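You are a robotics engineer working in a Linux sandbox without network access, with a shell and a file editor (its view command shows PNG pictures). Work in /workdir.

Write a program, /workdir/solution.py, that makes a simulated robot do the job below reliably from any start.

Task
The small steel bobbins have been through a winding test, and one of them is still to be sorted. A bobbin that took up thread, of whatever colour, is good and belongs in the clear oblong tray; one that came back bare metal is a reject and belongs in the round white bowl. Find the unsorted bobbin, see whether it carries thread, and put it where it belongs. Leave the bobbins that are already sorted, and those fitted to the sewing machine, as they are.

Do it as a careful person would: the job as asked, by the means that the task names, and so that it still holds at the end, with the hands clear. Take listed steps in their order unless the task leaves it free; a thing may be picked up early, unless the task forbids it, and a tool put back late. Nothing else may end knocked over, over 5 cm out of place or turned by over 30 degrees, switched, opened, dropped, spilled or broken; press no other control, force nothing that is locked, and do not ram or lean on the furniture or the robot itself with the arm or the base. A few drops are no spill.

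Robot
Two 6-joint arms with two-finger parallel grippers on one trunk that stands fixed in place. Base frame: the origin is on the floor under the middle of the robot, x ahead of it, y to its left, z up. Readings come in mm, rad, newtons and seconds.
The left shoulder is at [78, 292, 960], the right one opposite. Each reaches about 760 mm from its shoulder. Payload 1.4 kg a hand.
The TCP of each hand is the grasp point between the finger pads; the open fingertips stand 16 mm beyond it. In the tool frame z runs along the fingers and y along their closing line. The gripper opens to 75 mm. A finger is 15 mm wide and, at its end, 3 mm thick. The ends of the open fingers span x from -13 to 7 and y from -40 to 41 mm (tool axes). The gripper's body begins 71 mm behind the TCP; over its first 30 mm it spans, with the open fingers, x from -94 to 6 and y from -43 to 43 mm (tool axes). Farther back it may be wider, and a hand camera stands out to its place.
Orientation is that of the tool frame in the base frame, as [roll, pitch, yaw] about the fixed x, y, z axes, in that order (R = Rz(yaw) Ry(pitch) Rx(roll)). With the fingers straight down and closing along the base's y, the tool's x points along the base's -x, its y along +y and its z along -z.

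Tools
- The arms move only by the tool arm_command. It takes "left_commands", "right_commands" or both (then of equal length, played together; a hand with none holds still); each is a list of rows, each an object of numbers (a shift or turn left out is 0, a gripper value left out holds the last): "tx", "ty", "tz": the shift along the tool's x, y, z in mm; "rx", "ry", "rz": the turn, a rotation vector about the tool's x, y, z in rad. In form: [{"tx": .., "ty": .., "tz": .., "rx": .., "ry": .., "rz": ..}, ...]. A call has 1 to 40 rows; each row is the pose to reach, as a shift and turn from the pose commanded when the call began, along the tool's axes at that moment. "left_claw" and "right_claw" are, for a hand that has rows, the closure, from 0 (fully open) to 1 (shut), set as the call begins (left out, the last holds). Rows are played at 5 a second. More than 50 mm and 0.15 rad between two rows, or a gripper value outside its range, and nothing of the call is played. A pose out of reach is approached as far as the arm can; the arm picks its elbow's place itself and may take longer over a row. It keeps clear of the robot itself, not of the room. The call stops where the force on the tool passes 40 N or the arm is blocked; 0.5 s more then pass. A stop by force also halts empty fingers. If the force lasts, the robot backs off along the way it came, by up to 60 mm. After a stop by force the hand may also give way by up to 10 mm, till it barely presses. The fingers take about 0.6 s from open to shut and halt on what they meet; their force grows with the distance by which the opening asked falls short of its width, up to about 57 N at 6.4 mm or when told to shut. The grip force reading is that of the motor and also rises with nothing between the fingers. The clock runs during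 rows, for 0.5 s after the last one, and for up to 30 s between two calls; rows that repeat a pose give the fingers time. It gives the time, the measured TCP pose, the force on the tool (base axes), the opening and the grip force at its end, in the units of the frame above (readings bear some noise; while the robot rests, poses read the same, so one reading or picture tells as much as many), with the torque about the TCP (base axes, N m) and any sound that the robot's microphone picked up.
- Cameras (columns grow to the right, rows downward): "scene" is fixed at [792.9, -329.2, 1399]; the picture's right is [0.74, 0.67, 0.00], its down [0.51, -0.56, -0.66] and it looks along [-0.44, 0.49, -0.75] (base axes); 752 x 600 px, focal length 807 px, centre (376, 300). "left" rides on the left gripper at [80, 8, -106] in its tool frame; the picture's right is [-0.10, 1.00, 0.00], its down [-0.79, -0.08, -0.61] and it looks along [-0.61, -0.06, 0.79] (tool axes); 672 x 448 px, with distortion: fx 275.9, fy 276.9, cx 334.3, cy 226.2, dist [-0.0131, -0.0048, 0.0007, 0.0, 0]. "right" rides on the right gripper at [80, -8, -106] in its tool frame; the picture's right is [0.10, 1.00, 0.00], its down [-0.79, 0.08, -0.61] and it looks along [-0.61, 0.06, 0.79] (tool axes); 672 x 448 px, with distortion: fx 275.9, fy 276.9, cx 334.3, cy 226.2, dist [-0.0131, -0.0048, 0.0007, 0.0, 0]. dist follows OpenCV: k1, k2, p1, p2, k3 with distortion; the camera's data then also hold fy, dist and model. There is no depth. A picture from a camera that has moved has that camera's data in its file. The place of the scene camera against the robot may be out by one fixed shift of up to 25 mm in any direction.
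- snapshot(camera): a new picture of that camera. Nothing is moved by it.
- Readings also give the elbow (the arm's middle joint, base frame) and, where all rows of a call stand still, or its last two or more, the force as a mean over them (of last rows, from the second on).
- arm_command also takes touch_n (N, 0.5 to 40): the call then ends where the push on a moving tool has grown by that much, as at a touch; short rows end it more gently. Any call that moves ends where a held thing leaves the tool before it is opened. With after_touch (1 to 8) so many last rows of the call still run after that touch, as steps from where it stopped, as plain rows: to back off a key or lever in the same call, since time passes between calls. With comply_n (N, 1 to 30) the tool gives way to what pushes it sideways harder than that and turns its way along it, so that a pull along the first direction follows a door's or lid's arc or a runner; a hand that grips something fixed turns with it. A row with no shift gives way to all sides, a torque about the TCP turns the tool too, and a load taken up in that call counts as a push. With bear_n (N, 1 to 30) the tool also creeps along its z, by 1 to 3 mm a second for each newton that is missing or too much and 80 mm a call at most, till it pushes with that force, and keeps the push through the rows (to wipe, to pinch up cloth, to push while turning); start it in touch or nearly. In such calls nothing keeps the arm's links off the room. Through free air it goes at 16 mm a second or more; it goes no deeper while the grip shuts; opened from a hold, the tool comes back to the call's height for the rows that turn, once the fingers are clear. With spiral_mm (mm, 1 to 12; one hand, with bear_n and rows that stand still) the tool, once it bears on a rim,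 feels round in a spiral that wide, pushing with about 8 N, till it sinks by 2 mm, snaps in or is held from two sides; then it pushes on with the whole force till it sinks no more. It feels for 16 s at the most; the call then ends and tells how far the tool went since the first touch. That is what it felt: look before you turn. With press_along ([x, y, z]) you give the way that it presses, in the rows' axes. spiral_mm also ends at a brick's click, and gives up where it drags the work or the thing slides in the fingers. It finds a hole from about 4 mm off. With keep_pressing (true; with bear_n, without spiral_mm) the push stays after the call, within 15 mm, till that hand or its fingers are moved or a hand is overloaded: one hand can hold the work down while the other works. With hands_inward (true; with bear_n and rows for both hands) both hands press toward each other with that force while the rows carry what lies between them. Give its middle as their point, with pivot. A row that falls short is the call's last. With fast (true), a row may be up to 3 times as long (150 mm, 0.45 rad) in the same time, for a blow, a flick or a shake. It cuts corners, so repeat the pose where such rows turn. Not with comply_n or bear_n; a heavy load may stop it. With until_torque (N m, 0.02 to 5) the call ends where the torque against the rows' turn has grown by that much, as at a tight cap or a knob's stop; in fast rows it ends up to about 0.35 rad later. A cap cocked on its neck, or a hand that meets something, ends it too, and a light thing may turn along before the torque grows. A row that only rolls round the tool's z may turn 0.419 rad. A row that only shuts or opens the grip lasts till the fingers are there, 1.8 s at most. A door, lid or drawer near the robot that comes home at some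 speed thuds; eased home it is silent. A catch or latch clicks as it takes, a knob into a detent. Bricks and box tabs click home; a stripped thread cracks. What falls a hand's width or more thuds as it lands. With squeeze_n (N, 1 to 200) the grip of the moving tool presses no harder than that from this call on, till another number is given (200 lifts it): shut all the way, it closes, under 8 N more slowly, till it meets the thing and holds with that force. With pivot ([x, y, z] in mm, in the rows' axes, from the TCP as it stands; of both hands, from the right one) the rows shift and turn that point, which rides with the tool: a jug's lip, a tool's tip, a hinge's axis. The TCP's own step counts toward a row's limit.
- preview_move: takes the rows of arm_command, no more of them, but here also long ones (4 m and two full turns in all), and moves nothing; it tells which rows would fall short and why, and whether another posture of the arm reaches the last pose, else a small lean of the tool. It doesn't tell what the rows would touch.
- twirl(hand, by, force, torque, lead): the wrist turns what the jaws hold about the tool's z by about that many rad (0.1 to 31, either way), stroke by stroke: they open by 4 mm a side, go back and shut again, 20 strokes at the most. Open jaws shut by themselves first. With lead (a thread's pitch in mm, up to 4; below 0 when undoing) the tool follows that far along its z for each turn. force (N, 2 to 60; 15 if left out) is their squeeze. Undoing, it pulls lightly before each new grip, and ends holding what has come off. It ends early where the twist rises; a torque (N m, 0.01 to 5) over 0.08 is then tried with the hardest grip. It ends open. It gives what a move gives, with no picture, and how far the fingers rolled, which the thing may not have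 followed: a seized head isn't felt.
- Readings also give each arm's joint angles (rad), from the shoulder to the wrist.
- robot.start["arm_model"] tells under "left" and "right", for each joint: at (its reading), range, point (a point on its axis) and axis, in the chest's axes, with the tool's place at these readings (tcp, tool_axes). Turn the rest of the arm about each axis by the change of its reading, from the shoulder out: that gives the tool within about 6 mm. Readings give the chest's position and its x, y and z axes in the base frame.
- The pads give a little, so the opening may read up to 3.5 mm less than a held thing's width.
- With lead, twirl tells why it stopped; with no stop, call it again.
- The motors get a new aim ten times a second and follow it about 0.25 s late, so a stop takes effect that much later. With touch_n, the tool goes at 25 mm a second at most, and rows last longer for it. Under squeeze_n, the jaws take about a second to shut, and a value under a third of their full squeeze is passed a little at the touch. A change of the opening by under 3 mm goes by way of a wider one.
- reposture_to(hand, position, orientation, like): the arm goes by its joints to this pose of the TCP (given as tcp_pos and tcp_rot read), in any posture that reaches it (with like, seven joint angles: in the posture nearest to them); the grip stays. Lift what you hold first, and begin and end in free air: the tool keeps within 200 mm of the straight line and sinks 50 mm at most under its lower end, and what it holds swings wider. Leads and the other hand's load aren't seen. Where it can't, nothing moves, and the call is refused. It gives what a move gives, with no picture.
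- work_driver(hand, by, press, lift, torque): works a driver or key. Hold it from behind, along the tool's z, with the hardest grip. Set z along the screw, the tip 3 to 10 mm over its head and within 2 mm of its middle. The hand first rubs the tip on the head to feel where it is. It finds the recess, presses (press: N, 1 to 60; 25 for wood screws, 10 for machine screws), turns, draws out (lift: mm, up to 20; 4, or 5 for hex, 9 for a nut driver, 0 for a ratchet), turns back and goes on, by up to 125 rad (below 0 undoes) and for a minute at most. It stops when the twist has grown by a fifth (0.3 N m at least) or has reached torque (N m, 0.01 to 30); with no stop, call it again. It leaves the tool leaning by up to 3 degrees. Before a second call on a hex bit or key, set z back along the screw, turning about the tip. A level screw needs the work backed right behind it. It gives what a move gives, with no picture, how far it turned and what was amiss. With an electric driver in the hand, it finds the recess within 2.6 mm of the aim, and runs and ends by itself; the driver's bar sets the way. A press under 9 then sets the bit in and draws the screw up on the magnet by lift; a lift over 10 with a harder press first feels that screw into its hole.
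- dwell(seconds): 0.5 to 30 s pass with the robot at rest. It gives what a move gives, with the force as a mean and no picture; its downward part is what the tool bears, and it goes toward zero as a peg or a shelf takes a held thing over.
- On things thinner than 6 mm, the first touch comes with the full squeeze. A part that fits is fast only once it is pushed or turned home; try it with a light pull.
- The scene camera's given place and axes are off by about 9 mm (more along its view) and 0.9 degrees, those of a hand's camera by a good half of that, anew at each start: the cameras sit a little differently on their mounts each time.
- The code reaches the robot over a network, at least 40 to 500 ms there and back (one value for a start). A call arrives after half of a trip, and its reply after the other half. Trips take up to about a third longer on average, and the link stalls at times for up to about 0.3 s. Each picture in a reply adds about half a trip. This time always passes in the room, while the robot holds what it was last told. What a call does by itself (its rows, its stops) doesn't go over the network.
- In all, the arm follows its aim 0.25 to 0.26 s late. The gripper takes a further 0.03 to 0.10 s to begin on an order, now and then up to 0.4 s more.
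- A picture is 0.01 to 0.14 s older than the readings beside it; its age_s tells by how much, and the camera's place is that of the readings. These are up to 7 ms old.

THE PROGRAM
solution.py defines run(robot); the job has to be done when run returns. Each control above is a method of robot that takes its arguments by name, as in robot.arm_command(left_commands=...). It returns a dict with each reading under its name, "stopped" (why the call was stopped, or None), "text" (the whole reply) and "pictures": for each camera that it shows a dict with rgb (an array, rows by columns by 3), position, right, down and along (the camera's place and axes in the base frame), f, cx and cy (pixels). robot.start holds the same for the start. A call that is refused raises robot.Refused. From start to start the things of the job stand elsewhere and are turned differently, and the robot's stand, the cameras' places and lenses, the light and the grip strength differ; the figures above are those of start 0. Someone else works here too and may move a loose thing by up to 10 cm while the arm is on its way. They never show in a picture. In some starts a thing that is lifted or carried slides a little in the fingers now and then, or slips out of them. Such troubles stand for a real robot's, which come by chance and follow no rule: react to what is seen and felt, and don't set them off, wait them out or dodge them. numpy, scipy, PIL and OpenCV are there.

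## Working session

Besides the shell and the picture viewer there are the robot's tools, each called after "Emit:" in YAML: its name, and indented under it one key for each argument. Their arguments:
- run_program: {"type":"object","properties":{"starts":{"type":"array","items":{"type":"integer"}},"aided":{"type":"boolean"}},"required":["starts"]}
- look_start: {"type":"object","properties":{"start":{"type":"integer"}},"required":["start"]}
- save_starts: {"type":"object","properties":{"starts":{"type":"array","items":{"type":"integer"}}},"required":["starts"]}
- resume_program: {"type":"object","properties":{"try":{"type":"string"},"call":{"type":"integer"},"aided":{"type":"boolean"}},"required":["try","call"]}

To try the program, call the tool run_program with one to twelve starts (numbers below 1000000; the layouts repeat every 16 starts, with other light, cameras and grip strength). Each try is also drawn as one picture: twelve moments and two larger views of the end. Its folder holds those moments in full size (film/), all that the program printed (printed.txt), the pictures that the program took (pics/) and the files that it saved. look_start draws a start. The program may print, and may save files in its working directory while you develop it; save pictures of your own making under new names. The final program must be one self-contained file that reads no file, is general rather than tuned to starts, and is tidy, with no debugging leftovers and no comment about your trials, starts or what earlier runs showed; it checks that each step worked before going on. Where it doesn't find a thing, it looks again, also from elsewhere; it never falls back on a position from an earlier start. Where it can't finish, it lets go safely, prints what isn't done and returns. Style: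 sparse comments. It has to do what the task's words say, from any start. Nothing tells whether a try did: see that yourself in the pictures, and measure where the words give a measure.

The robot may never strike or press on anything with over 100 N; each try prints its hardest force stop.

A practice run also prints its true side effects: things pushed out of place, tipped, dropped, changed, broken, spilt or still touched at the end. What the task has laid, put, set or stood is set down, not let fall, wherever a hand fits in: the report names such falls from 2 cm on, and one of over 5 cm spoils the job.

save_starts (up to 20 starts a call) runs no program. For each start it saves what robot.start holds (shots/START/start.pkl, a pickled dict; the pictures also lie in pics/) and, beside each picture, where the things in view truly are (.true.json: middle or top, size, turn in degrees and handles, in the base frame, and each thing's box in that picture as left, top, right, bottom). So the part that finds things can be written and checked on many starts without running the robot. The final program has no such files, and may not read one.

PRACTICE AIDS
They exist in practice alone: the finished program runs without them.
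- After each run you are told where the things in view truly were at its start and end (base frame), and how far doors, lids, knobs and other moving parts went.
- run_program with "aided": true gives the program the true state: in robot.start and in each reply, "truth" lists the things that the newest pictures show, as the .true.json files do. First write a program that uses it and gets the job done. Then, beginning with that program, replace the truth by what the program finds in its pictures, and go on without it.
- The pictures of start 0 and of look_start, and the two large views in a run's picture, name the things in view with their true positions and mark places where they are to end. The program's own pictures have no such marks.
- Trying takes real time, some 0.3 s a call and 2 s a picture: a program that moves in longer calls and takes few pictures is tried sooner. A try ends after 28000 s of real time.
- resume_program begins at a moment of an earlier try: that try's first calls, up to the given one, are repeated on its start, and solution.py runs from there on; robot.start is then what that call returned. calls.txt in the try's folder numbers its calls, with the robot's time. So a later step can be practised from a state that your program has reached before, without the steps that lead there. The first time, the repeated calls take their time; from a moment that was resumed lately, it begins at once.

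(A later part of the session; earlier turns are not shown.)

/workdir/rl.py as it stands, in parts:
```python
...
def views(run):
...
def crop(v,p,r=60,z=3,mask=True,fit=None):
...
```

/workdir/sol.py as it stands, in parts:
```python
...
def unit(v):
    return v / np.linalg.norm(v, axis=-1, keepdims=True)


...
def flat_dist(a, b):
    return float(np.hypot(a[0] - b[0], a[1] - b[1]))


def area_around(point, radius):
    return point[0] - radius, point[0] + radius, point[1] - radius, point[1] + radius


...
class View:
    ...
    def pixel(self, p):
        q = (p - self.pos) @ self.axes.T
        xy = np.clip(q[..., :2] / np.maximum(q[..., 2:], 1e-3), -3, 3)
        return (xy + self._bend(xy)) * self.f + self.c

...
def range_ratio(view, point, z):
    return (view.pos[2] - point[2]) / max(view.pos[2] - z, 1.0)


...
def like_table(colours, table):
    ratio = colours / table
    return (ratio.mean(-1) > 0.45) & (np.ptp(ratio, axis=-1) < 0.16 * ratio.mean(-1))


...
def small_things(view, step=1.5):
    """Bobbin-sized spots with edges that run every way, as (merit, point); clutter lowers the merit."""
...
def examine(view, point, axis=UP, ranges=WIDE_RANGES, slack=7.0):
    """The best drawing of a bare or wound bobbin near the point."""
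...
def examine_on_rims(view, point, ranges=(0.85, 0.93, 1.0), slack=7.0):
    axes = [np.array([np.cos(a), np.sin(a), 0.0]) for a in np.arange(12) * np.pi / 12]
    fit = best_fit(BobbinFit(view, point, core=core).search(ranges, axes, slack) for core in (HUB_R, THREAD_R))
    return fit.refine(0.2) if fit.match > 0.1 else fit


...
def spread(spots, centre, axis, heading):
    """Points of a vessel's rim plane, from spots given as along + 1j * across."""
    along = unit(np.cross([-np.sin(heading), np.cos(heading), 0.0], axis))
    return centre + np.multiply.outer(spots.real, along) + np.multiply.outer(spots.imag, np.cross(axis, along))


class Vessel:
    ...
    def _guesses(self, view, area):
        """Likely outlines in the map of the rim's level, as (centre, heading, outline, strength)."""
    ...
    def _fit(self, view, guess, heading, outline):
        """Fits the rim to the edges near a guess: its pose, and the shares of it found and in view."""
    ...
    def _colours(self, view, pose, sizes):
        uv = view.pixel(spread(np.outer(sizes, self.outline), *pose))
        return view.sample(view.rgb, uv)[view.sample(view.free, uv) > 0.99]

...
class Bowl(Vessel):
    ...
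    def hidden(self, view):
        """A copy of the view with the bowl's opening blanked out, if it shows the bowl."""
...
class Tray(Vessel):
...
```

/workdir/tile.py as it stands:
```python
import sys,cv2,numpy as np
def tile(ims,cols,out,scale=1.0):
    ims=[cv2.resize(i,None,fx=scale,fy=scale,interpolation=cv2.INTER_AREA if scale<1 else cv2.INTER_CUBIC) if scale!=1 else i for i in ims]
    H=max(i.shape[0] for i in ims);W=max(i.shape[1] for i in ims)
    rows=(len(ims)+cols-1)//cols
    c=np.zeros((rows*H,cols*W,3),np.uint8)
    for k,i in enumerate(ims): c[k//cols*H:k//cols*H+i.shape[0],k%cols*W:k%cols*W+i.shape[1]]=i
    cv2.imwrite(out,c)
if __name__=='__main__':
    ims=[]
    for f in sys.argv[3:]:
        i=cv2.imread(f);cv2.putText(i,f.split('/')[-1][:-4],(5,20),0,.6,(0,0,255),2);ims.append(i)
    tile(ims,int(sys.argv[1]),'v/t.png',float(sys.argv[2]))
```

Emit:
run_program:
  starts: [2,1,9,12,8]
  aided: true

```text
start 2: the program ran to its end; ended at 310 s after 98 calls; force stops 0; side effects: none; picture: runs/016_start2/film.png
truly, at the start (base frame, mm): empty bobbin middle [429.0, -9.0, 756.0], turned -170.0 degrees; bead bowl top [479.0, -158.0, 754.0], turned -126.0 degrees; bead bowl middle [479.0, -158.0, 771.0], turned -126.0 degrees; thread tension knob middle [616.0, -350.0, 924.0], turned to 135.0 degrees (shut 0.0, open 270.0); spindle cap middle [617.0, -399.0, 925.0], turned -90.0 degrees; top thread bobbin middle [625.0, -399.0, 924.0], turned -90.0 degrees; dotted fabric piece middle [661.0, -286.0, 802.0]; floral fabric piece middle [662.0, -285.0, 800.0]; thimble middle [600.0, 240.0, 760.0], turned -90.0 degrees; sewing light button middle [634.0, -442.0, 930.0], slid to -0.0 (shut 0.0, open 2.0)
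truly, at the end (base frame, mm): empty bobbin middle [753.0, 85.0, 760.0], turned -59.0 degrees; bead bowl top [479.0, -158.0, 754.0], turned -126.0 degrees; thread tension knob middle [616.0, -350.0, 924.0], turned to 135.0 degrees (shut 0.0, open 270.0); bead bowl middle [479.0, -158.0, 771.0], turned -126.0 degrees; spindle cap middle [617.0, -399.0, 925.0], turned -90.0 degrees; top thread bobbin middle [625.0, -399.0, 924.0], turned -90.0 degrees; speed switch middle [628.0, -451.0, 905.0], slid to 0.0 (shut 0.0, open 10.0); start and stop button middle [621.0, -450.0, 854.0], slid to -0.0 (shut 0.0, open 2.0); bobbin cover middle [634.0, -320.0, 802.0], slid to 0.0 (shut 0.0, open 34.0); bobbin winder spindle middle [672.0, -432.0, 974.0], turned to -0.0 degrees (shut 0.0, open 360.0); thimble middle [600.0, 240.0, 760.0], turned -90.0 degrees; sewing machine middle [664.0, -371.0, 879.0], turned -90.0 degrees; needle bar middle [670.0, -321.0, 854.0], slid to 0.1 (shut 0.0, open 15.0); dotted fabric piece middle [661.0, -286.0, 802.0]; floral fabric piece middle [662.0, -285.0, 800.0]; presser foot middle [675.0, -321.0, 820.0], slid to 0.5 (shut 0.0, open 7.0)
truly, parts that move: thread tension knob turns from 0 (shut) to 270 (open) degrees: 135 at the start, 135 to 135 on the way, 135 at the end; sewing light button slides from 0 (shut) to 2 (open) mm: -0 at the start, -0 to -0 on the way, -0 at the end; speed switch slides from 0 (shut) to 10 (open) mm: 0 at the start, 0 to 0 on the way, 0 at the end; start and stop button slides from 0 (shut) to 2 (open) mm: -0 at the start, -0 to -0 on the way, -0 at the end; bobbin cover slides from 0 (shut) to 34 (open) mm: 0 at the start, 0 to 0 on the way, 0 at the end; needle bar slides from 0 (shut) to 15 (open)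 mm: 0.1 at the start, 0.1 to 0.1 on the way, 0.1 at the end; presser foot slides from 0 (shut) to 7 (open) mm: 0.5 at the start, 0.5 to 0.5 on the way, 0.5 at the end; presser foot lever turns from 0 (shut) to 75 (open) degrees: -0 at the start, -0 to -0 on the way, -0 at the end
VARIANT wound
Looking again: the bobbin is no longer where it was | Not done: the unsorted bobbin was not found

start 1: the program ran to its end; ended at 534 s after 180 calls; force stops 0; side effects: none; picture: runs/016_start1/film.png
truly, at the start (base frame, mm): empty bobbin middle [536.0, 70.0, 756.0], turned 95.0 degrees; bead bowl top [591.0, -23.0, 754.0], turned 16.0 degrees; bead bowl middle [591.0, -23.0, 771.0], turned 16.0 degrees; thread tension knob middle [666.0, -300.0, 924.0], turned to 135.0 degrees (shut 0.0, open 270.0); spindle cap middle [667.0, -349.0, 925.0], turned -90.0 degrees; top thread bobbin middle [675.0, -349.0, 924.0], turned -90.0 degrees; bobbin cover middle [684.0, -270.0, 802.0], slid to 0.0 (shut 0.0, open 34.0); dotted fabric piece middle [711.0, -236.0, 802.0]; floral fabric piece middle [712.0, -235.0, 800.0]
truly, at the end (base frame, mm): empty bobbin middle [638.0, 86.0, 756.0], turned 100.0 degrees; bead bowl top [591.0, -23.0, 754.0], turned 16.0 degrees; start and stop button middle [671.0, -400.0, 854.0], slid to -0.0 (shut 0.0, open 2.0)
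truly, parts that move: thread tension knob turns from 0 (shut) to 270 (open) degrees: 135 at the start, 135 to 135 on the way, 135 at the end; bobbin cover slides from 0 (shut) to 34 (open) mm: 0 at the start, 0 to 0 on the way, 0 at the end; speed switch slides from 0 (shut) to 10 (open) mm: 0 at the start, 0 to 0 on the way, 0 at the end; sewing light button slides from 0 (shut) to 2 (open) mm: -0 at the start, -0 to -0 on the way, -0 at the end; start and stop button slides from 0 (shut) to 2 (open) mm: -0 at the start, -0 to -0 on the way, -0 at the end; presser foot slides from 0 (shut) to 7 (open) mm: 0.5 at the start, 0.5 to 0.5 on the way, 0.5 at the end; needle bar slides from 0 (shut) to 15 (open) mm: 0.1 at the start, 0.1 to 0.1 on the way, 0.1 at the end; presser foot lever turns from 0 (shut) to 75 (open) degrees: -0 at the start, -0 to -0 on the way, -0 at the end
VARIANT slip
Looking again: the bobbin slipped out | Looking again: no bobbin under the hand | Looking again: no bobbin under the hand | Looking again: no bobbin under the hand | Looking again: no bobbin under the hand | Looking again: no bobbin under the hand | Looking again: no bobbin under the hand | Looking again: no bobbin under the hand | Looking again: no hand gets at the bobbin | Looking again: no hand gets at the bobbin | Looking again: the bobbin is no longer where it was | Not done: the bobbin could not be put away

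start 9: the program ran to its end; ended at 103 s after 53 calls; force stops 0; side effects: none; picture: runs/016_start9/film.png
truly, at the start (base frame, mm): empty bobbin middle [495.0, 60.0, 756.0], turned -64.0 degrees; bead bowl top [428.0, -225.0, 754.0], turned 132.0 degrees; bead bowl middle [428.0, -225.0, 771.0], turned 132.0 degrees; bobbin cover middle [684.0, -320.0, 802.0], slid to 0.0 (shut 0.0, open 34.0); needle bar middle [720.0, -321.0, 854.0], slid to 0.1 (shut 0.0, open 15.0); dotted fabric piece middle [711.0, -286.0, 802.0]; floral fabric piece middle [712.0, -285.0, 800.0]; sewing machine middle [714.0, -371.0, 879.0], turned -90.0 degrees; presser foot middle [725.0, -321.0, 820.0], slid to 0.5 (shut 0.0, open 7.0); bobbin winder spindle middle [722.0, -432.0, 974.0], turned to -0.0 degrees (shut 0.0, open 360.0); presser foot lever middle [758.0, -323.0, 859.0], turned to -0.0 degrees (shut 0.0, open 75.0); handwheel middle [716.0, -493.0, 908.0], turned to -0.0 degrees (shut 0.0, open 360.0); lint brush middle [641.0, -566.0, 754.0], turned -82.0 degrees
truly, at the end (base frame, mm): empty bobbin middle [431.0, -223.0, 760.0], turned -113.0 degrees; bead bowl top [429.0, -225.0, 754.0], turned 132.0 degrees; bead bowl middle [429.0, -225.0, 771.0], turned 132.0 degrees; marking chalk middle [648.0, 331.0, 753.0], turned -70.0 degrees; bobbin cover middle [684.0, -320.0, 802.0], slid to 0.0 (shut 0.0, open 34.0)
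truly, parts that move: bobbin cover slides from 0 (shut) to 34 (open) mm: 0 at the start, 0 to 0 on the way, 0 at the end; needle bar slides from 0 (shut) to 15 (open) mm: 0.1 at the start, 0.1 to 0.1 on the way, 0.1 at the end; presser foot slides from 0 (shut) to 7 (open) mm: 0.5 at the start, 0.5 to 0.5 on the way, 0.5 at the end; bobbin winder spindle turns from 0 (shut) to 360 (open) degrees: -0 at the start, -0 to -0 on the way, -0 at the end; presser foot lever turns from 0 (shut) to 75 (open) degrees: -0 at the start, -0 to -0 on the way, -0 at the end; handwheel turns from 0 (shut) to 360 (open) degrees: -0 at the start, -0 to -0 on the way, -0 at the end; thread tension knob turns from 0 (shut) to 270 (open) degrees: 135 at the start, 135 to 135 on the way, 135 at the end; start and stop button slides from 0 (shut) to 2 (open) mm: -0 at the start, -0 to -0 on the way, -0 at the end
VARIANT rims
Looking again: the bobbin slipped out | Done: the bobbin is in the bowl.

start 12: the program ran to its end; ended at 571 s after 187 calls; force stops 0; side effects: none; picture: runs/016_start12/film.png
truly, at the start (base frame, mm): empty bobbin middle [472.0, 2.0, 756.0], turned 129.0 degrees; bead bowl top [407.0, -148.0, 754.0], turned 77.0 degrees; bead bowl middle [407.0, -148.0, 771.0], turned 77.0 degrees; thread tension knob middle [666.0, -350.0, 924.0], turned to 135.0 degrees (shut 0.0, open 270.0)
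truly, at the end (base frame, mm): empty bobbin middle [427.0, -74.0, 760.0], turned -48.0 degrees; bead bowl top [407.0, -148.0, 754.0], turned 77.0 degrees; bead bowl middle [407.0, -148.0, 771.0], turned 77.0 degrees; thread tension knob middle [666.0, -350.0, 924.0], turned to 135.0 degrees (shut 0.0, open 270.0); spindle cap middle [667.0, -399.0, 925.0], turned -90.0 degrees; top thread bobbin middle [675.0, -399.0, 924.0], turned -90.0 degrees; speed switch middle [678.0, -451.0, 905.0], slid to 0.0 (shut 0.0, open 10.0); sewing light button middle [684.0, -442.0, 930.0], slid to -0.0 (shut 0.0, open 2.0); start and stop button middle [671.0, -450.0, 854.0], slid to -0.0 (shut 0.0, open 2.0); marking chalk middle [648.0, 331.0, 753.0], turned -70.0 degrees; bobbin cover middle [684.0, -320.0, 802.0], slid to 0.0 (shut 0.0, open 34.0)
truly, parts that move: thread tension knob turns from 0 (shut) to 270 (open) degrees: 135 at the start, 135 to 135 on the way, 135 at the end; bobbin cover slides from 0 (shut) to 34 (open) mm: 0 at the start, 0 to 0 on the way, 0 at the end; needle bar slides from 0 (shut) to 15 (open) mm: 0.1 at the start, 0.1 to 0.1 on the way, 0.1 at the end; presser foot slides from 0 (shut) to 7 (open) mm: 0.5 at the start, 0.5 to 0.5 on the way, 0.5 at the end; start and stop button slides from 0 (shut) to 2 (open) mm: -0 at the start, -0 to -0 on the way, -0 at the end; thread take-up lever turns from 0 (shut) to 60 (open) degrees: 0 at the start, 0 to 0 on the way, 0 at the end; presser foot lever turns from 0 (shut) to 75 (open) degrees: -0 at the start, -0 to -0 on the way, -0 at the end; sewing light button slides from 0 (shut) to 2 (open) mm: -0 at the start, -0 to -0 on the way, -0 at the end
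VARIANT sliprim
Looking again: the bobbin slipped out | Looking again: no bobbin under the hand | Looking again: no bobbin under the hand | Looking again: no bobbin under the hand | Looking again: no bobbin under the hand | Looking again: no bobbin under the hand | Not done: the unsorted bobbin was not found

start 8: the program ran to its end; ended at 123 s after 50 calls; force stops 0; side effects: none; picture: runs/016_start8/film.png
truly, at the start (base frame, mm): empty bobbin middle [481.0, 141.0, 756.0], turned 12.0 degrees; bead bowl top [437.0, -167.0, 754.0], turned 72.0 degrees; bead bowl middle [437.0, -167.0, 771.0], turned 72.0 degrees; thread tension knob middle [616.0, -300.0, 924.0], turned to 135.0 degrees (shut 0.0, open 270.0); spindle cap middle [617.0, -349.0, 925.0], turned -90.0 degrees; top thread bobbin middle [625.0, -349.0, 924.0], turned -90.0 degrees; thimble middle [600.0, 290.0, 760.0], turned -90.0 degrees; bobbin cover middle [634.0, -270.0, 802.0], slid to 0.0 (shut 0.0, open 34.0); sewing light button middle [635.0, -392.0, 930.0], slid to -0.0 (shut 0.0, open 2.0); needle bar middle [670.0, -271.0, 854.0], slid to 0.1 (shut 0.0, open 15.0); speed switch middle [628.0, -401.0, 905.0], slid to 0.0 (shut 0.0, open 10.0); dotted fabric piece middle [661.0, -236.0, 802.0]; floral fabric piece middle [662.0, -235.0, 800.0]; start and stop button middle [621.0, -400.0, 854.0], slid to -0.0 (shut 0.0, open 2.0); marking chalk middle [598.0, 381.0, 753.0], turned -70.0 degrees; bobbin winder spindle middle [672.0, -382.0, 974.0], turned to -0.0 degrees (shut 0.0, open 360.0)
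truly, at the end (base frame, mm): empty bobbin middle [438.0, -171.0, 760.0], turned -39.0 degrees; bead bowl top [437.0, -168.0, 754.0], turned 72.0 degrees; bead bowl middle [437.0, -168.0, 771.0], turned 72.0 degrees; start and stop button middle [621.0, -400.0, 854.0], slid to -0.0 (shut 0.0, open 2.0); marking chalk middle [598.0, 381.0, 753.0], turned -70.0 degrees; thimble middle [600.0, 290.0, 760.0], turned -90.0 degrees; bobbin cover middle [634.0, -270.0, 802.0], slid to 0.0 (shut 0.0, open 34.0); sewing machine middle [664.0, -321.0, 879.0], turned -90.0 degrees; lint brush middle [591.0, -516.0, 754.0], turned -82.0 degrees; needle bar middle [670.0, -271.0, 854.0], slid to 0.1 (shut 0.0, open 15.0); presser foot middle [675.0, -271.0, 820.0], slid to 0.5 (shut 0.0, open 7.0); dotted fabric piece middle [661.0, -236.0, 802.0]; floral fabric piece middle [662.0, -235.0, 800.0]
truly, parts that move: thread tension knob turns from 0 (shut) to 270 (open) degrees: 135 at the start, 135 to 135 on the way, 135 at the end; bobbin cover slides from 0 (shut) to 34 (open) mm: 0 at the start, 0 to 0 on the way, 0 at the end; sewing light button slides from 0 (shut) to 2 (open) mm: -0 at the start, -0 to -0 on the way, -0 at the end; needle bar slides from 0 (shut) to 15 (open) mm: 0.1 at the start, 0.1 to 0.1 on the way, 0.1 at the end; speed switch slides from 0 (shut) to 10 (open) mm: 0 at the start, 0 to 0 on the way, 0 at the end; start and stop button slides from 0 (shut) to 2 (open) mm: -0 at the start, -0 to -0 on the way, -0 at the end; bobbin winder spindle turns from 0 (shut) to 360 (open) degrees: -0 at the start, -0 to -0 on the way, -0 at the end; handwheel turns from 0 (shut) to 360 (open) degrees: -0 at the start, -0 to -0 on the way, -0 at the end
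VARIANT rims
Looking again: the bobbin slipped out | Done: the bobbin is in the bowl.
```

```bash
cd /workdir && grep -v "find bowl -" runs/016_start1/full.txt | sed 's/F\[[^]]*\]//' | cut -c1-110 | sed -n '28,75p'; echo ...; grep -n "fit \|Looking\|^>" runs/016_start1/full.txt | sed -n '20,200p' | cut -c1-100
```

```text
  #13 snap left
      close [ 0.3 -0.6  0.4] 0.75
   fit track [539.5  76.4 743.7] [ 0.075 -0.03   0.997] 0.75 3.45
  #14 l t30.4 pos[531.5, 80.1, 755.9]  o41.8   err [-1.9  0.8 -1.2] tilt 36
  #15 snap left
      close [ 0.2 -0.6 -0.5] 0.76
   fit track [539.6  75.8 743.3] [ 0.072 -0.03   0.997] 0.76 3.45
  #16 l t34.3 pos[531.9, 80.6, 755.8]  o19.4    #17 l t35.5 pos[531.9, 80.6, 755.8] F[0.2, 1.1, 2.2] o19.4   g
  #18 l t37.9 pos[532.2, 78.3, 816.9]  o19.4   err [ 0.9 -1.5  1. ] tilt 36
  #19 l t39.5 pos[555.2, 38.2, 819.2]  o19.4   err [-0.4 -0.2  2.3] tilt 36
  #20 l t40.8 pos[555.4, 38.2, 819.5]  o30.3   grip 30.0
  #21 l t43.6 pos[556.2, 37.3, 818.5]  o0.0   grip 0.0
  #22 l t45.0 pos[556.6, 38.3, 818.3]  o0.0   err [ 0.4  1.  -0.2] tilt 36
Looking again: the bobbin slipped out
> let_go
  #23 l t46.4 pos[556.4, 37.9, 818.2]  o26.9   grip 27.0
  #24 l t48.4 pos[556.0, 38.9, 867.9]  o26.9   err [-0.4  1.  -2.1] tilt 36
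  #25 snap left
   find bowl [591.4 -16.2 774.1] [ 0.06 -0.01] [589.1 -15.7 737.2]
   fit loose_bobbin [557.9  37.9 743.8] [ 0.074 -0.024  0.997] 0.77 3.45
  #26 l t53.6 pos[508.2, 112.2, 876.0]  o74.5   err [ 2.8 -0.4  1.9] tilt 36
  #27 snap left
   find bowl [586.1 -22.7 770.4] [0.06 0.  ] [583.9 -22.7 733.4]
Looking again: no bobbin under the hand
> let_go
  #28 snap left
   find bowl [586.1 -22.8 770.6] [0.06 0.  ] [583.8 -22.8 733.6]
  #29 snap scene
   find bowl [579.7 -22.7 801. ] [0.03 0.01] [578.6 -23.1 764. ]
   fit loose_bobbin [538.9  26.2 748.6] [ 0.029 -0.004  1.   ] 0.77 3.45
  #30 l t62.4 pos[482.1, 86.7, 873.7]  o74.5   err [-1.1  1.8 -0.4] tilt 36
  #31 snap left
   find bowl [588.4 -24.2 765.9] [ 0.05 -0.02] [586.5 -23.6 729. ]
Looking again: no bobbin under the hand
> let_go
  #32 snap left
   find bowl [588.3 -24.1 765.7] [ 0.05 -0.02] [586.5 -23.5 728.8]
  #33 snap scene
   find bowl [580.3 -22.6 802.8] [0.03 0.02] [579.2 -23.4 765.8]
> arrived
  #34 l t71.1 pos[530.8, 17.1, 859.7]  o74.5   err [ 6.2 -1.3  8.7] tilt 22
  #35 snap left
   find bowl [589.4 -16.5 773.6] [ 0.08 -0.02] [586.6 -15.9 736.7]
      close [24.9 16.7 -2.7] 0.11
  #36 l t78.8 pos[516.0, 27.2, 872.4]  o74.5   err [-3.7  3.  -8.6] tilt 22
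  #37 snap left
   find bowl [588.5 -16.6 776.5] [ 0.07 -0.02] [586.1 -16.  739.6]
      close [ 121.8  -27.4 -103.5] 0.25
...
92:> let_go
97:> arrived
117:   fit loose_bobbin [539.1  27.6 735.9] [0.073 0.042 0.996] 0.77 3.45
121:Looking again: no bobbin under the hand
122:> let_go
127:> arrived
153:   fit loose_bobbin [558.6  40.8 741.8] [ 0.09  -0.024  0.996] 0.77 3.45
157:Looking again: no bobbin under the hand
158:> let_go
163:> arrived
202:   fit loose_bobbin [563.   39.7 758.7] [ 0.017 -0.058  0.998] 0.75 3.45
207:Looking again: no bobbin under the hand
208:> let_go
213:> arrived
255:   fit loose_bobbin [574.9  37.3 780.6] [ 0.005 -0.067  0.998] 0.63 3.45
260:Looking again: no bobbin under the hand
261:> let_go
266:> arrived
311:   fit loose_bobbin [600.7   1.8 759.8] [0.04  0.047 0.998] 0.65 3.45
312:Looking again: no hand gets at the bobbin
313:> let_go
316:   fit loose_bobbin [601.    2.  759.6] [0.029 0.04  0.999] 0.69 3.45
317:Looking again: no hand gets at the bobbin
318:> let_go
323:   fit loose_bobbin [538.8  26.1 748.4] [ 0.026 -0.001  1.   ] 0.78 3.45
327:   fit loose_bobbin [556.8  33.  733.5] [ 0.073 -0.028  0.997] 0.72 3.45
333:Looking again: the bobbin is no longer where it was
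334:> let_go
337:> let_go
```

```bash
cd /workdir && grep "fit \|Looking\|^>" runs/016_start12/full.txt | cut -c1-100;  grep "fit \|Looking\|^>" runs/016_start9/full.txt | cut -c1-100; grep "fit \|Looking\|^>" runs/016_start8/full.txt | cut -c1-100; sed 's/F\[[^]]*\]//' runs/016_start2/full.txt | sed -n '/> deliver/,$p' | head -45 | cut -c1-110
```

```text
   fit loose_bobbin [470.1  -9.9 749.3] [-0.011  0.02   1.   ] 0.86 3.45
   fit loose_bobbin [471.4   1.6 750.7] [0.006 0.026 1.   ] 0.87 3.45
   fit loose_bobbin [472.3   1.4 751. ] [0.004 0.025 1.   ] 0.88 3.45
   fit track [4.729e+02 6.000e-01 7.539e+02] [0.003 0.028 1.   ] 0.88 3.45
   fit track [473.1   1.1 754.1] [0.007 0.033 0.999] 0.87 3.45
> grasp
   fit track [473.    1.4 754.6] [0.005 0.029 1.   ] 0.75 3.45
Looking again: the bobbin slipped out
> let_go
   fit loose_bobbin [430.  -74.5 751.6] [-0.097  0.216  0.971] 0.72 3.45
Looking again: no bobbin under the hand
> let_go
> arrived
   fit loose_bobbin [420.  -75.8 752.3] [0.324 0.126 0.938] 0.71 3.45
Looking again: no bobbin under the hand
> let_go
> arrived
   fit loose_bobbin [419.9 -75.1 751.9] [0.311 0.127 0.942] 0.75 3.45
Looking again: no bobbin under the hand
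> let_go
> arrived
> arrived
   fit loose_bobbin [420.6 -74.1 750.6] [0.298 0.129 0.946] 0.7 3.45
Looking again: no bobbin under the hand
> let_go
> arrived
   fit loose_bobbin [419.5 -75.3 752.5] [0.311 0.127 0.942] 0.68 3.45
Looking again: no bobbin under the hand
> let_go
> arrived
> let_go
   fit loose_bobbin [495.3  44.1 763. ] [ 0.001 -0.002  1.   ] 0.83 3.45
   fit loose_bobbin [495.8  60.  751.3] [0.017 0.024 1.   ] 0.81 3.45
   fit track [494.9  60.6 754. ] [0.015 0.018 1.   ] 0.87 3.45
   fit track [495.   61.6 754.2] [0.013 0.01  1.   ] 0.9 3.45
> grasp
   fit track [496.9  59.4 754.2] [0.021 0.006 1.   ] 0.82 3.45
Looking again: the bobbin slipped out
> let_go
   fit loose_bobbin [492.2  75.2 751.4] [0.004 0.013 1.   ] 0.86 3.45
   fit loose_bobbin [497.9  79.  757.3] [-0.     0.001  1.   ] 0.83 3.45
   fit track [493.5  75.3 753.7] [0.012 0.01  1.   ] 0.91 3.45
   fit track [494.7  74.6 753.8] [0.012 0.016 1.   ] 0.92 3.45
> grasp
   fit track [494.4  74.3 754.3] [0.018 0.011 1.   ] 0.83 3.45
> deliver
> set_down
> arrived
   fit loose_bobbin [469.3 174.5 780.4] [ 0.009 -0.019  1.   ] 0.73 3.45
   fit loose_bobbin [487.2 138.5 752. ] [-0.008  0.008  1.   ] 0.86 3.45
   fit loose_bobbin [484.5 136.9 755. ] [0.008 0.006 1.   ] 0.84 3.45
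   fit track [482.6 136.7 755.3] [0.    0.006 1.   ] 0.88 3.45
   fit track [479.8 138.2 756.7] [-0.002 -0.001  1.   ] 0.79 3.45
> grasp
   fit track [479.9 140.2 757.1] [-0.004 -0.001  1.   ] 0.72 3.45
Looking again: the bobbin slipped out
> let_go
   fit loose_bobbin [569.5 175.2 753.7] [-0.005  0.002  1.   ] 0.86 3.45
   fit loose_bobbin [571.2 176.  754.7] [-0.001 -0.005  1.   ] 0.83 3.45
   fit track [568.3 175.5 755.7] [-0.008  0.006  1.   ] 0.85 3.45
   fit track [565.4 174.5 756.9] [ 0.002 -0.003  1.   ] 0.75 3.45
> grasp
   fit track [565.3 174.  756.8] [0.001 0.002 1.   ] 0.75 3.45
> deliver
> set_down
> arrived
> deliver
  #51 l t159.6 pos[725.1, 102.2, 833.0]  o19.6   err [ 0.8 -4.1  8.5] tilt 53
  #52 snap left
   find tray [751.3 133.3 747.1] [ 0.06 -0.01] [752.6  86.5 740.3]
  #53 l t164.9 pos[741.8, 95.6, 826.0]  o19.6   err [ 0.1  2.1 -5.3] tilt 60
  #54 snap left
   find tray [752.8 131.5 747.3] [ 0.05 -0.02] [754.6  84.6 740.4]
> set_down
  #55 l t170.0 pos[744.6, 92.3, 769.8]  o19.6   err [0.9 0.6 0.4] tilt 60
  #56 l t171.2 pos[745.0, 93.1, 767.2]  o19.6   err [0.4 0.8 0.9] tilt 60
  #57 l t172.5 pos[744.6, 93.2, 763.4]  o19.6   err [-0.4  0.1 -0.3] tilt 60
  #58 l t173.7 pos[746.0, 93.5, 763.3]  o19.6   err [1.4 0.3 3.4] tilt 60
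  #59 l t174.7 pos[747.7, 92.0, 767.4]  o27.6   grip 27.0
  #60 l t176.7 pos[745.5, 93.1, 822.7]  o27.6   err [ -2.2   1.1 -14.7] tilt 60
> arrived
  #61 snap left
      close [ 5.1 -6.7 -5.2] 0.6
   find tray -
  #62 l t181.7 pos[745.7, 93.4, 853.5]  o27.6   err [0.2 0.3 3.5] tilt 60
  #63 l t185.9 pos[577.8, 141.5, 850.3]  o74.9   err [-2.   2.7 -0.7] tilt 22
  #64 snap left
   find tray [727.2 146.  753.6] [-0.04 -0.06] [729.2  99.5 744.9]
      close [11.9 -3.6  2.3] 0.29
  #65 l t195.6 pos[569.1, 148.1, 880.1]  o74.9   err [-2.   1.3 -0.9] tilt 22
  #66 snap left
   find tray [735.4 147.9 746.9] [-0.05 -0.05] [737.1 101.3 738.7]
      close [16.  -4.2 -0.7] 0.34
  #67 l t204.3 pos[583.4, 145.4, 834.6]  o74.9   err [-1.1 -0.7 -1.4] tilt 22
  #68 snap left
   find tray [720.6 151.8 756.8] [-0.01 -0.05] [722.1 105.2 748.4]
      close [28.  -9.1 -7. ] 0.37
  #69 l t214.0 pos[584.6, 142.9, 871.3]  o74.9   err [ 1.2 -2.5  1.3] tilt 22
  #70 snap left
   find bowl -
  #71 snap scene
   find bowl [ 475.9 -158.1  781.2] [0.   0.04] [ 475.9 -159.4  744.2]
> arrived
  #72 l t228.2 pos[581.4, 145.9, 854.3]  o74.9   err [ 0.3 -0.8  3.3] tilt 22
  #73 snap left
   find tray [733.1 145.7 749.2] [-0.05 -0.07] [736.2  99.3 740. ]
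      close [11.8 -2.2  2.9] 0.33
  #74 l t236.6 pos[573.3, 146.1, 883.4]  o74.9   err [ 1.1 -1.9  2.4] tilt 22
  #75 snap left
   find tray [741.  145.9 747.6] [ 0.05 -0.04] [741.   99.2 739.7]
      close [ 9.4 -3.9  0.1] 0.32
```

```bash
cd /workdir && export OMP_NUM_THREADS=1 OPENBLAS_NUM_THREADS=1 && cat > t38.py <<'EOF'
from rl import *
ims=[]
for run,ns,tr,bw in (('016_start1',(25,27,31,35,37),[558,38,744],[591,-20,774]),('016_start12',range(20,48),[428,-74,757],[407,-148,791])):
    for n,cam,a,v,after in views(run):
        if n in ns and cam!='scene':
            b=Bowl();b.centre=np.array(bw,float);w=b.hidden(v)
            c=[(round(m,2),p.round(),round(examine(w,p).match,2)) for m,p in small_things(w) if flat_dist(p,tr)<60]
            print(run,n,a.pos.round(),c,round(examine(w,np.array(tr,float)).match,2))
            im=crop(w,np.array(tr,float),r=55,z=2);cv2.putText(im,f'{n}',(2,14),0,.5,(0,0,255),1);ims.append(im)
        if n>max(ns):break
tile(ims,6,'v/t.png')
EOF
python3 t38.py; sed 's/F\[[^]]*\]//' runs/016_start1/full.txt | sed -n '305,345p' | cut -c1-110
```

```text
016_start1 25 [557.  39. 868.] [(0.57, array([550.,  42., 756.]), 0.73)] 0.78
016_start1 27 [508. 112. 877.] [(0.28, array([544.,  50., 756.]), 0.63)] 0.63
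016_start1 31 [483.  86. 874.] [(0.33, array([537.,  48., 756.]), 0.77)] 0.77
016_start1 35 [530.  18. 856.] [(0.48, array([549.,  39., 756.]), 0.74)] 0.74
016_start1 37 [517.  27. 873.] [(0.47, array([551.,  37., 756.]), 0.73)] 0.73
016_start12 26 [ 403. -102.  870.] [(0.59, array([428., -74., 756.]), 0.71)] 0.72
016_start12 29 [449.   4. 876.] [(0.19, array([ 420., -100.,  756.]), 0.09)] 0.1
016_start12 30 [449.   4. 876.] [(0.2, array([ 419., -101.,  756.]), 0.16)] 0.17
016_start12 33 [ 391. -134.  857.] [(0.54, array([426., -88., 756.]), 0.03)] 0.44
016_start12 35 [ 377. -127.  867.] [(0.56, array([425., -89., 756.]), 0.19)] 0.09
016_start12 37 [ 388. -143.  837.] [(0.56, array([427., -88., 756.]), 0.26)] 0.29
016_start12 42 [401. 198. 937.] [(0.22, array([ 427., -101.,  756.]), 0.16)] 0.23
016_start12 44 [397.  19. 940.] [(0.41, array([422., -91., 756.]), 0.35)] 0.11
016_start12 46 [500.  -2. 898.] [(0.42, array([426., -87., 756.]), 0.25)] 0.25
  #167 r t496.7 pos[490.8, -200.3, 941.9]  o74.9   err [ 0.8 -0.3  1.9] tilt 45
  #168 snap right
   find bowl [604.2 -14.7 810.1] [-0.04 -0.07] [605.7 -12.2 773.2]
  #169 r t502.5 pos[267.0, -362.8, 967.0]  o74.9   err [-3.  -2.8 -3. ] tilt 5
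  #170 snap right
   find bowl [631.8 -47.5 792.5] [-0.05  0.  ] [633.8 -47.6 755.5]
   fit loose_bobbin [600.7   1.8 759.8] [0.04  0.047 0.998] 0.65 3.45
Looking again: no hand gets at the bobbin
> let_go
  #171 snap right
   find bowl [633.7 -46.  791.1] [-0.05 -0.  ] [635.6 -45.9 754.1]
   fit loose_bobbin [601.    2.  759.6] [0.029 0.04  0.999] 0.69 3.45
Looking again: no hand gets at the bobbin
> let_go
  #172 snap right
   find bowl [629.4 -49.  793.7] [-0.05  0.  ] [631.3 -49.1 756.8]
  #173 snap scene
   find bowl [580.4 -22.5 803. ] [0.03 0.03] [579.2 -23.6 766. ]
   fit loose_bobbin [538.8  26.1 748.4] [ 0.026 -0.001  1.   ] 0.78 3.45
  #174 l t515.5 pos[466.1, 69.5, 875.6]  o74.5   err [-4.   1.9  1.5] tilt 36
  #175 snap left
   find bowl -
   fit loose_bobbin [556.8  33.  733.5] [ 0.073 -0.028  0.997] 0.72 3.45
   find bowl -
  #176 l t522.0 pos[555.0, 31.4, 804.6]  o74.5   err [ 3.1 -6.2  2.7] tilt 36
  #177 snap left
   find bowl -
      close [ 40.6 -36.8 -36.5] 0.39
Looking again: the bobbin is no longer where it was
> let_go
  #178 l t528.5 pos[554.4, 31.0, 866.7]  o74.5   err [-0.6 -0.4 -3.3] tilt 36
Not done: the bobbin could not be put away
> let_go
  #179 l t529.9 pos[554.3, 31.1, 879.3]  o74.5   err [-0.1  0.1 -0.7] tilt 36
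  #180 l t534.1 pos[272.0, 361.0, 971.7]  o74.5   err [2.  1.  1.7] tilt 5
```

View /workdir/v/t.png

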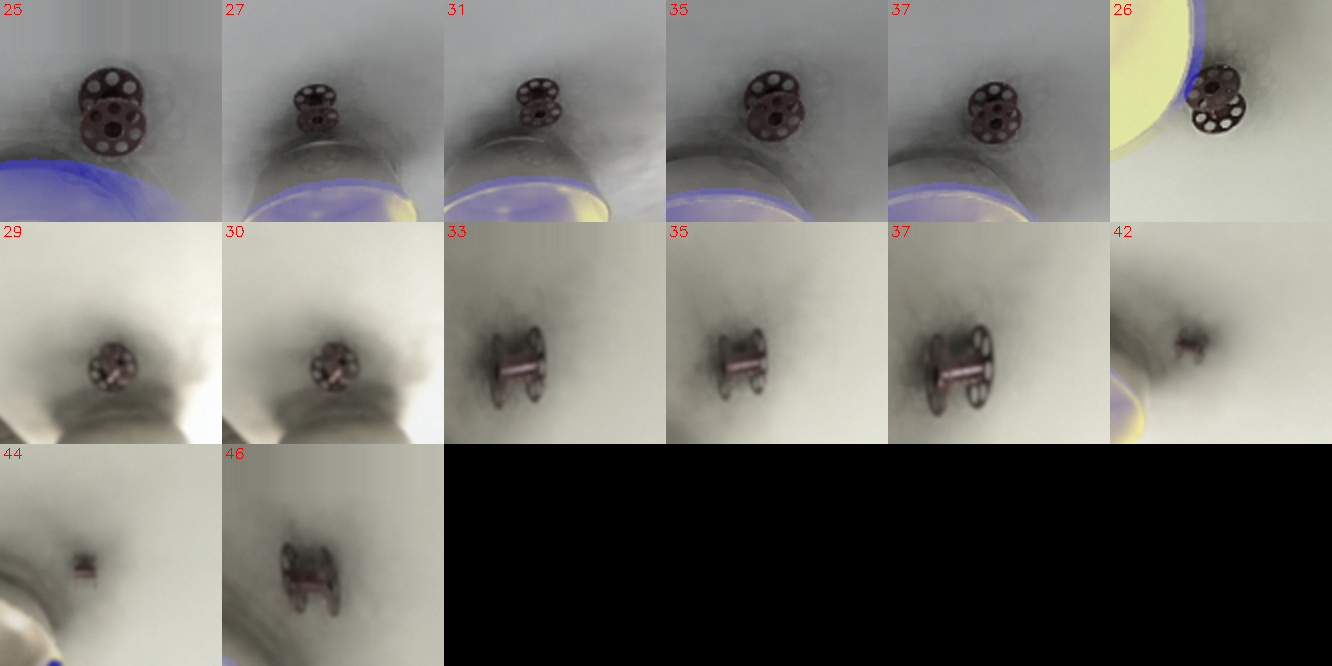

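```bash
cd /workdir && export OMP_NUM_THREADS=1 OPENBLAS_NUM_THREADS=1 && cat > t39.py <<'EOF'
from rl import *
ims=[]
for n,cam,a,v,after in views('016_start2'):
    if n in (52,54,61,64):
        t=Tray();near=np.array([752.8,131.5,747.3]);im=v.rgb.astype(np.uint8)[:,:,::-1].copy()
        for k,(*g,st) in enumerate(t._guesses(v,area_around(near,210))):
            pose,share,shown=t._fit(v,*g)
            inside, around = t._colours(v, pose, (0.3, 0.5, 0.7)), t._colours(v, pose, (1.3, 1.55))
            print(n,g[0].round(),round(st,2),pose[0].round(),pose[1].round(2),round(share,2),round(shown,2),round(range_ratio(v,pose[0],760),2),len(inside) and (np.percentile(inside,85,0)/v.table).round(2),len(around) and like_table(around,v.table).mean().round(2))
            if k==0:
                for q in v.pixel(spread(t.outline,*pose)): cv2.circle(im,tuple(q.astype(int).tolist()),1,(0,255,0),-1)
        ims.append(im)
    if n>=64:break
tile(ims,2,'v/t.png')
for n,cam,a,v,after in views('016_start12'):
    if n in (26,27,29,31,33,35,37,44,46):
        b=Bowl();b.centre=np.array([407,-148,791.]);w=b.hidden(v)
        for m,p in small_things(w):
            if flat_dist(p,[428,-74])<60:
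                f,g=examine(w,p),examine_on_rims(w,p);print(n,cam,round(m,2),'up',round(f.match,2),f.axis.round(2),'rims',round(g.match,2),g.centre.round(),g.axis.round(2),g.core,round(range_ratio(v,g.centre,756),2))
    if n>46:break
EOF
python3 t39.py
```

```text
52 [735. 128. 760.] 0.82 [753. 134. 748.] [ 0.06 -0.02  1.  ] 0.82 1.0 1.14 [0.92 0.89 0.88] 0.89
52 [855.  74. 760.] 0.73 [949.  74. 727.] [ 0.01 -0.01  1.  ] 0.86 1.0 1.37 [0.2  0.19 0.19] 0.88
52 [876.  42. 760.] 0.47 [876.  36. 760.] [-0.    0.02  1.  ] 0.59 1.0 1.0 [0.99 0.98 0.97] 0.63
52 [729. 168. 760.] 0.46 [735. 177. 754.] [0.02 0.01 1.  ] 0.43 1.0 1.07 [0.87 0.88 0.88] 0.91
54 [735. 126. 760.] 0.82 [754. 132. 748.] [ 0.05 -0.02  1.  ] 0.83 1.0 1.15 [0.91 0.88 0.88] 0.89
54 [852.  72. 760.] 0.65 [947.  73. 730.] [-0. -0.  1.] 0.8 1.0 1.39 [0.19 0.18 0.18] 0.88
54 [732. 164. 760.] 0.46 [745. 180. 748.] [ 0.03 -0.03  1.  ] 0.44 0.96 1.15 [0.87 0.87 0.87] 0.88
54 [864.  30. 760.] 0.45 [844.  28. 767.] [-0.03  0.01  1.  ] 0.62 1.0 0.91 [1.04 1.03 1.02] 0.6
61 [738. 126. 760.] 0.82 [750. 131. 751.] [ 0. -0.  1.] 0.62 1.0 1.12 [0.81 0.77 0.79] 1.0
61 [858.  68. 760.] 0.64 [950.  71. 731.] [-0.01 -0.01  1.  ] 0.81 1.0 1.38 [0.19 0.19 0.18] 0.88
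61 [879. -22. 760.] 0.44 [876. -28. 762.] [ 0.01 -0.    1.  ] 0.59 0.8 0.98 [1.16 1.15 1.15] 0.25
61 [870.  26. 760.] 0.44 [844.  25. 770.] [0.02 0.01 1.  ] 0.68 0.98 0.87 [1.07 1.06 1.05] 0.57
64 [852.  90. 760.] 0.68 [959.  64. 715.] [0.02 0.   1.  ] 0.78 1.0 1.29 [0.25 0.24 0.24] 0.88
64 [717. 150. 760.] 0.61 [730. 146. 753.] [-0.04 -0.03  1.  ] 0.71 0.79 1.05 [0.84 0.85 0.86] 1.0
64 [684. 288. 760.] 0.52 [775. 333. 696.] [-0.1  -0.07  0.99] 0.6 1.0 1.41 [0.71 0.55 0.55] 0.78
64 [891.  48. 760.] 0.46 [926.  25. 745.] [-0.02  0.07  1.  ] 0.63 1.0 1.09 [0.88 0.87 0.86] 0.51
26 right 0.59 up 0.71 [-0.1   0.22  0.97] rims 0.81 [427. -77. 754.] [ 0.72  0.69 -0.02] 3.45 1.01
29 left 0.19 up 0.09 [0.04 0.15 0.99] rims 0.34 [431. -69. 773.] [-0.92  0.38 -0.12] 3.45 0.9
31 scene 0.48 up 0.15 [0. 0. 1.] rims 0.35 [424. -86. 754.] [ 0.73  0.68 -0.02] 3.45 1.0
33 left 0.54 up 0.03 [-0.01 -0.15  0.99] rims 0.33 [412. -77. 780.] [0.27 0.96 0.01] 3.45 0.86
35 left 0.56 up 0.19 [-0.12 -0.02  0.99] rims 0.39 [410. -78. 783.] [0.5  0.86 0.  ] 3.45 0.85
37 left 0.56 up 0.26 [-0.04 -0.1   0.99] rims 0.21 [418. -85. 778.] [ 0.69  0.72 -0.02] 3.45 0.85
44 left 0.41 up 0.35 [-0.04 -0.06  1.  ] rims 0.52 [421. -90. 756.] [0.87 0.5  0.  ] 3.45 1.0
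46 left 0.42 up 0.25 [0.07 0.16 0.98] rims 0.39 [423. -66. 782.] [ 0.83  0.55 -0.03] 3.45 0.87
```

View /workdir/v/t.png

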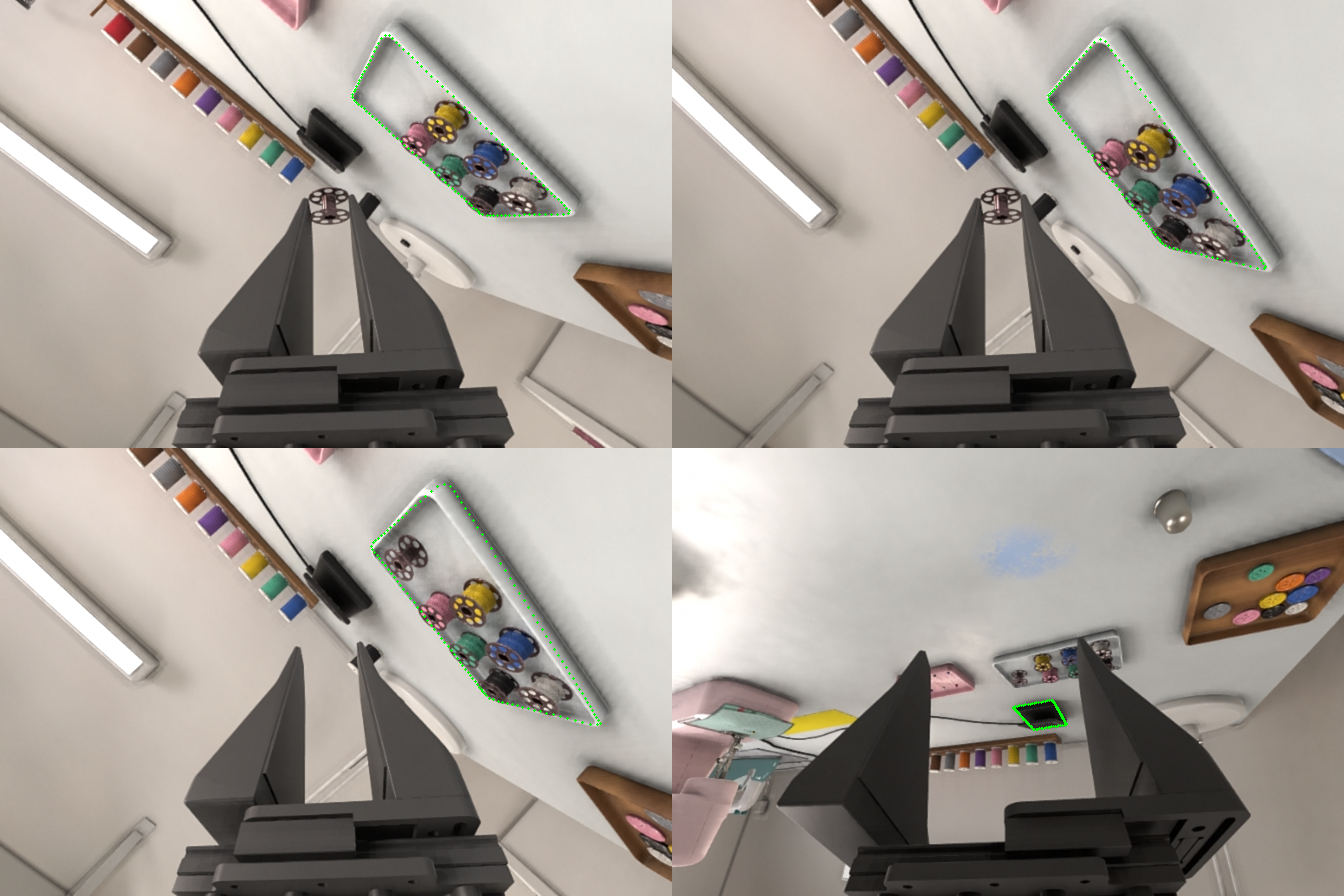

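```bash
cd /workdir && export OMP_NUM_THREADS=1 OPENBLAS_NUM_THREADS=1 && cat > t39.py <<'EOF'
from rl import *
ims=[]
for n,cam,a,v,after in views('016_start12'):
    if n in (26,29,31,33,35,37,44,46):
        b=Bowl();b.centre=np.array([407,-148,791.]);w=b.hidden(v)
        for m,p in small_things(w):
            if flat_dist(p,[428,-74])<60:
                g=examine(w,p,unit(np.array([.72,.69,0])),(.78,.83,.88,.94,1,1.06),9);print(n,cam,round(m,2),'rims',round(g.match,2),g.centre.round(),g.axis.round(2),g.core,round(range_ratio(v,g.centre,756),2),round(g.grain,2))
                ims.append(crop(w,g.centre,r=27,z=5,fit=g))
    if n>46:break
tile(ims,4,'v/t.png')
EOF
python3 t39.py
```

```text
26 right 0.59 rims 0.81 [427. -77. 754.] [ 0.72  0.69 -0.02] 3.45 1.01 0.73
29 left 0.19 rims 0.12 [ 418. -112.  742.] [0.72 0.69 0.  ] 8.4 1.09 1.04
31 scene 0.48 rims 0.35 [424. -86. 754.] [ 0.73  0.68 -0.02] 3.45 1.0 0.8
33 left 0.54 rims 0.35 [408. -78. 784.] [0.75 0.66 0.02] 3.45 0.84 0.5
35 left 0.56 rims 0.35 [399. -77. 796.] [ 0.68  0.73 -0.05] 3.45 0.79 0.54
37 left 0.56 rims 0.39 [424. -86. 761.] [ 0.75  0.66 -0.03] 3.45 0.97 0.54
44 left 0.41 rims 0.5 [ 431. -106.  733.] [ 0.73  0.69 -0.03] 3.45 1.08 1.26
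46 left 0.42 rims 0.44 [423. -62. 785.] [0.8  0.6  0.05] 3.45 0.86 0.59
```

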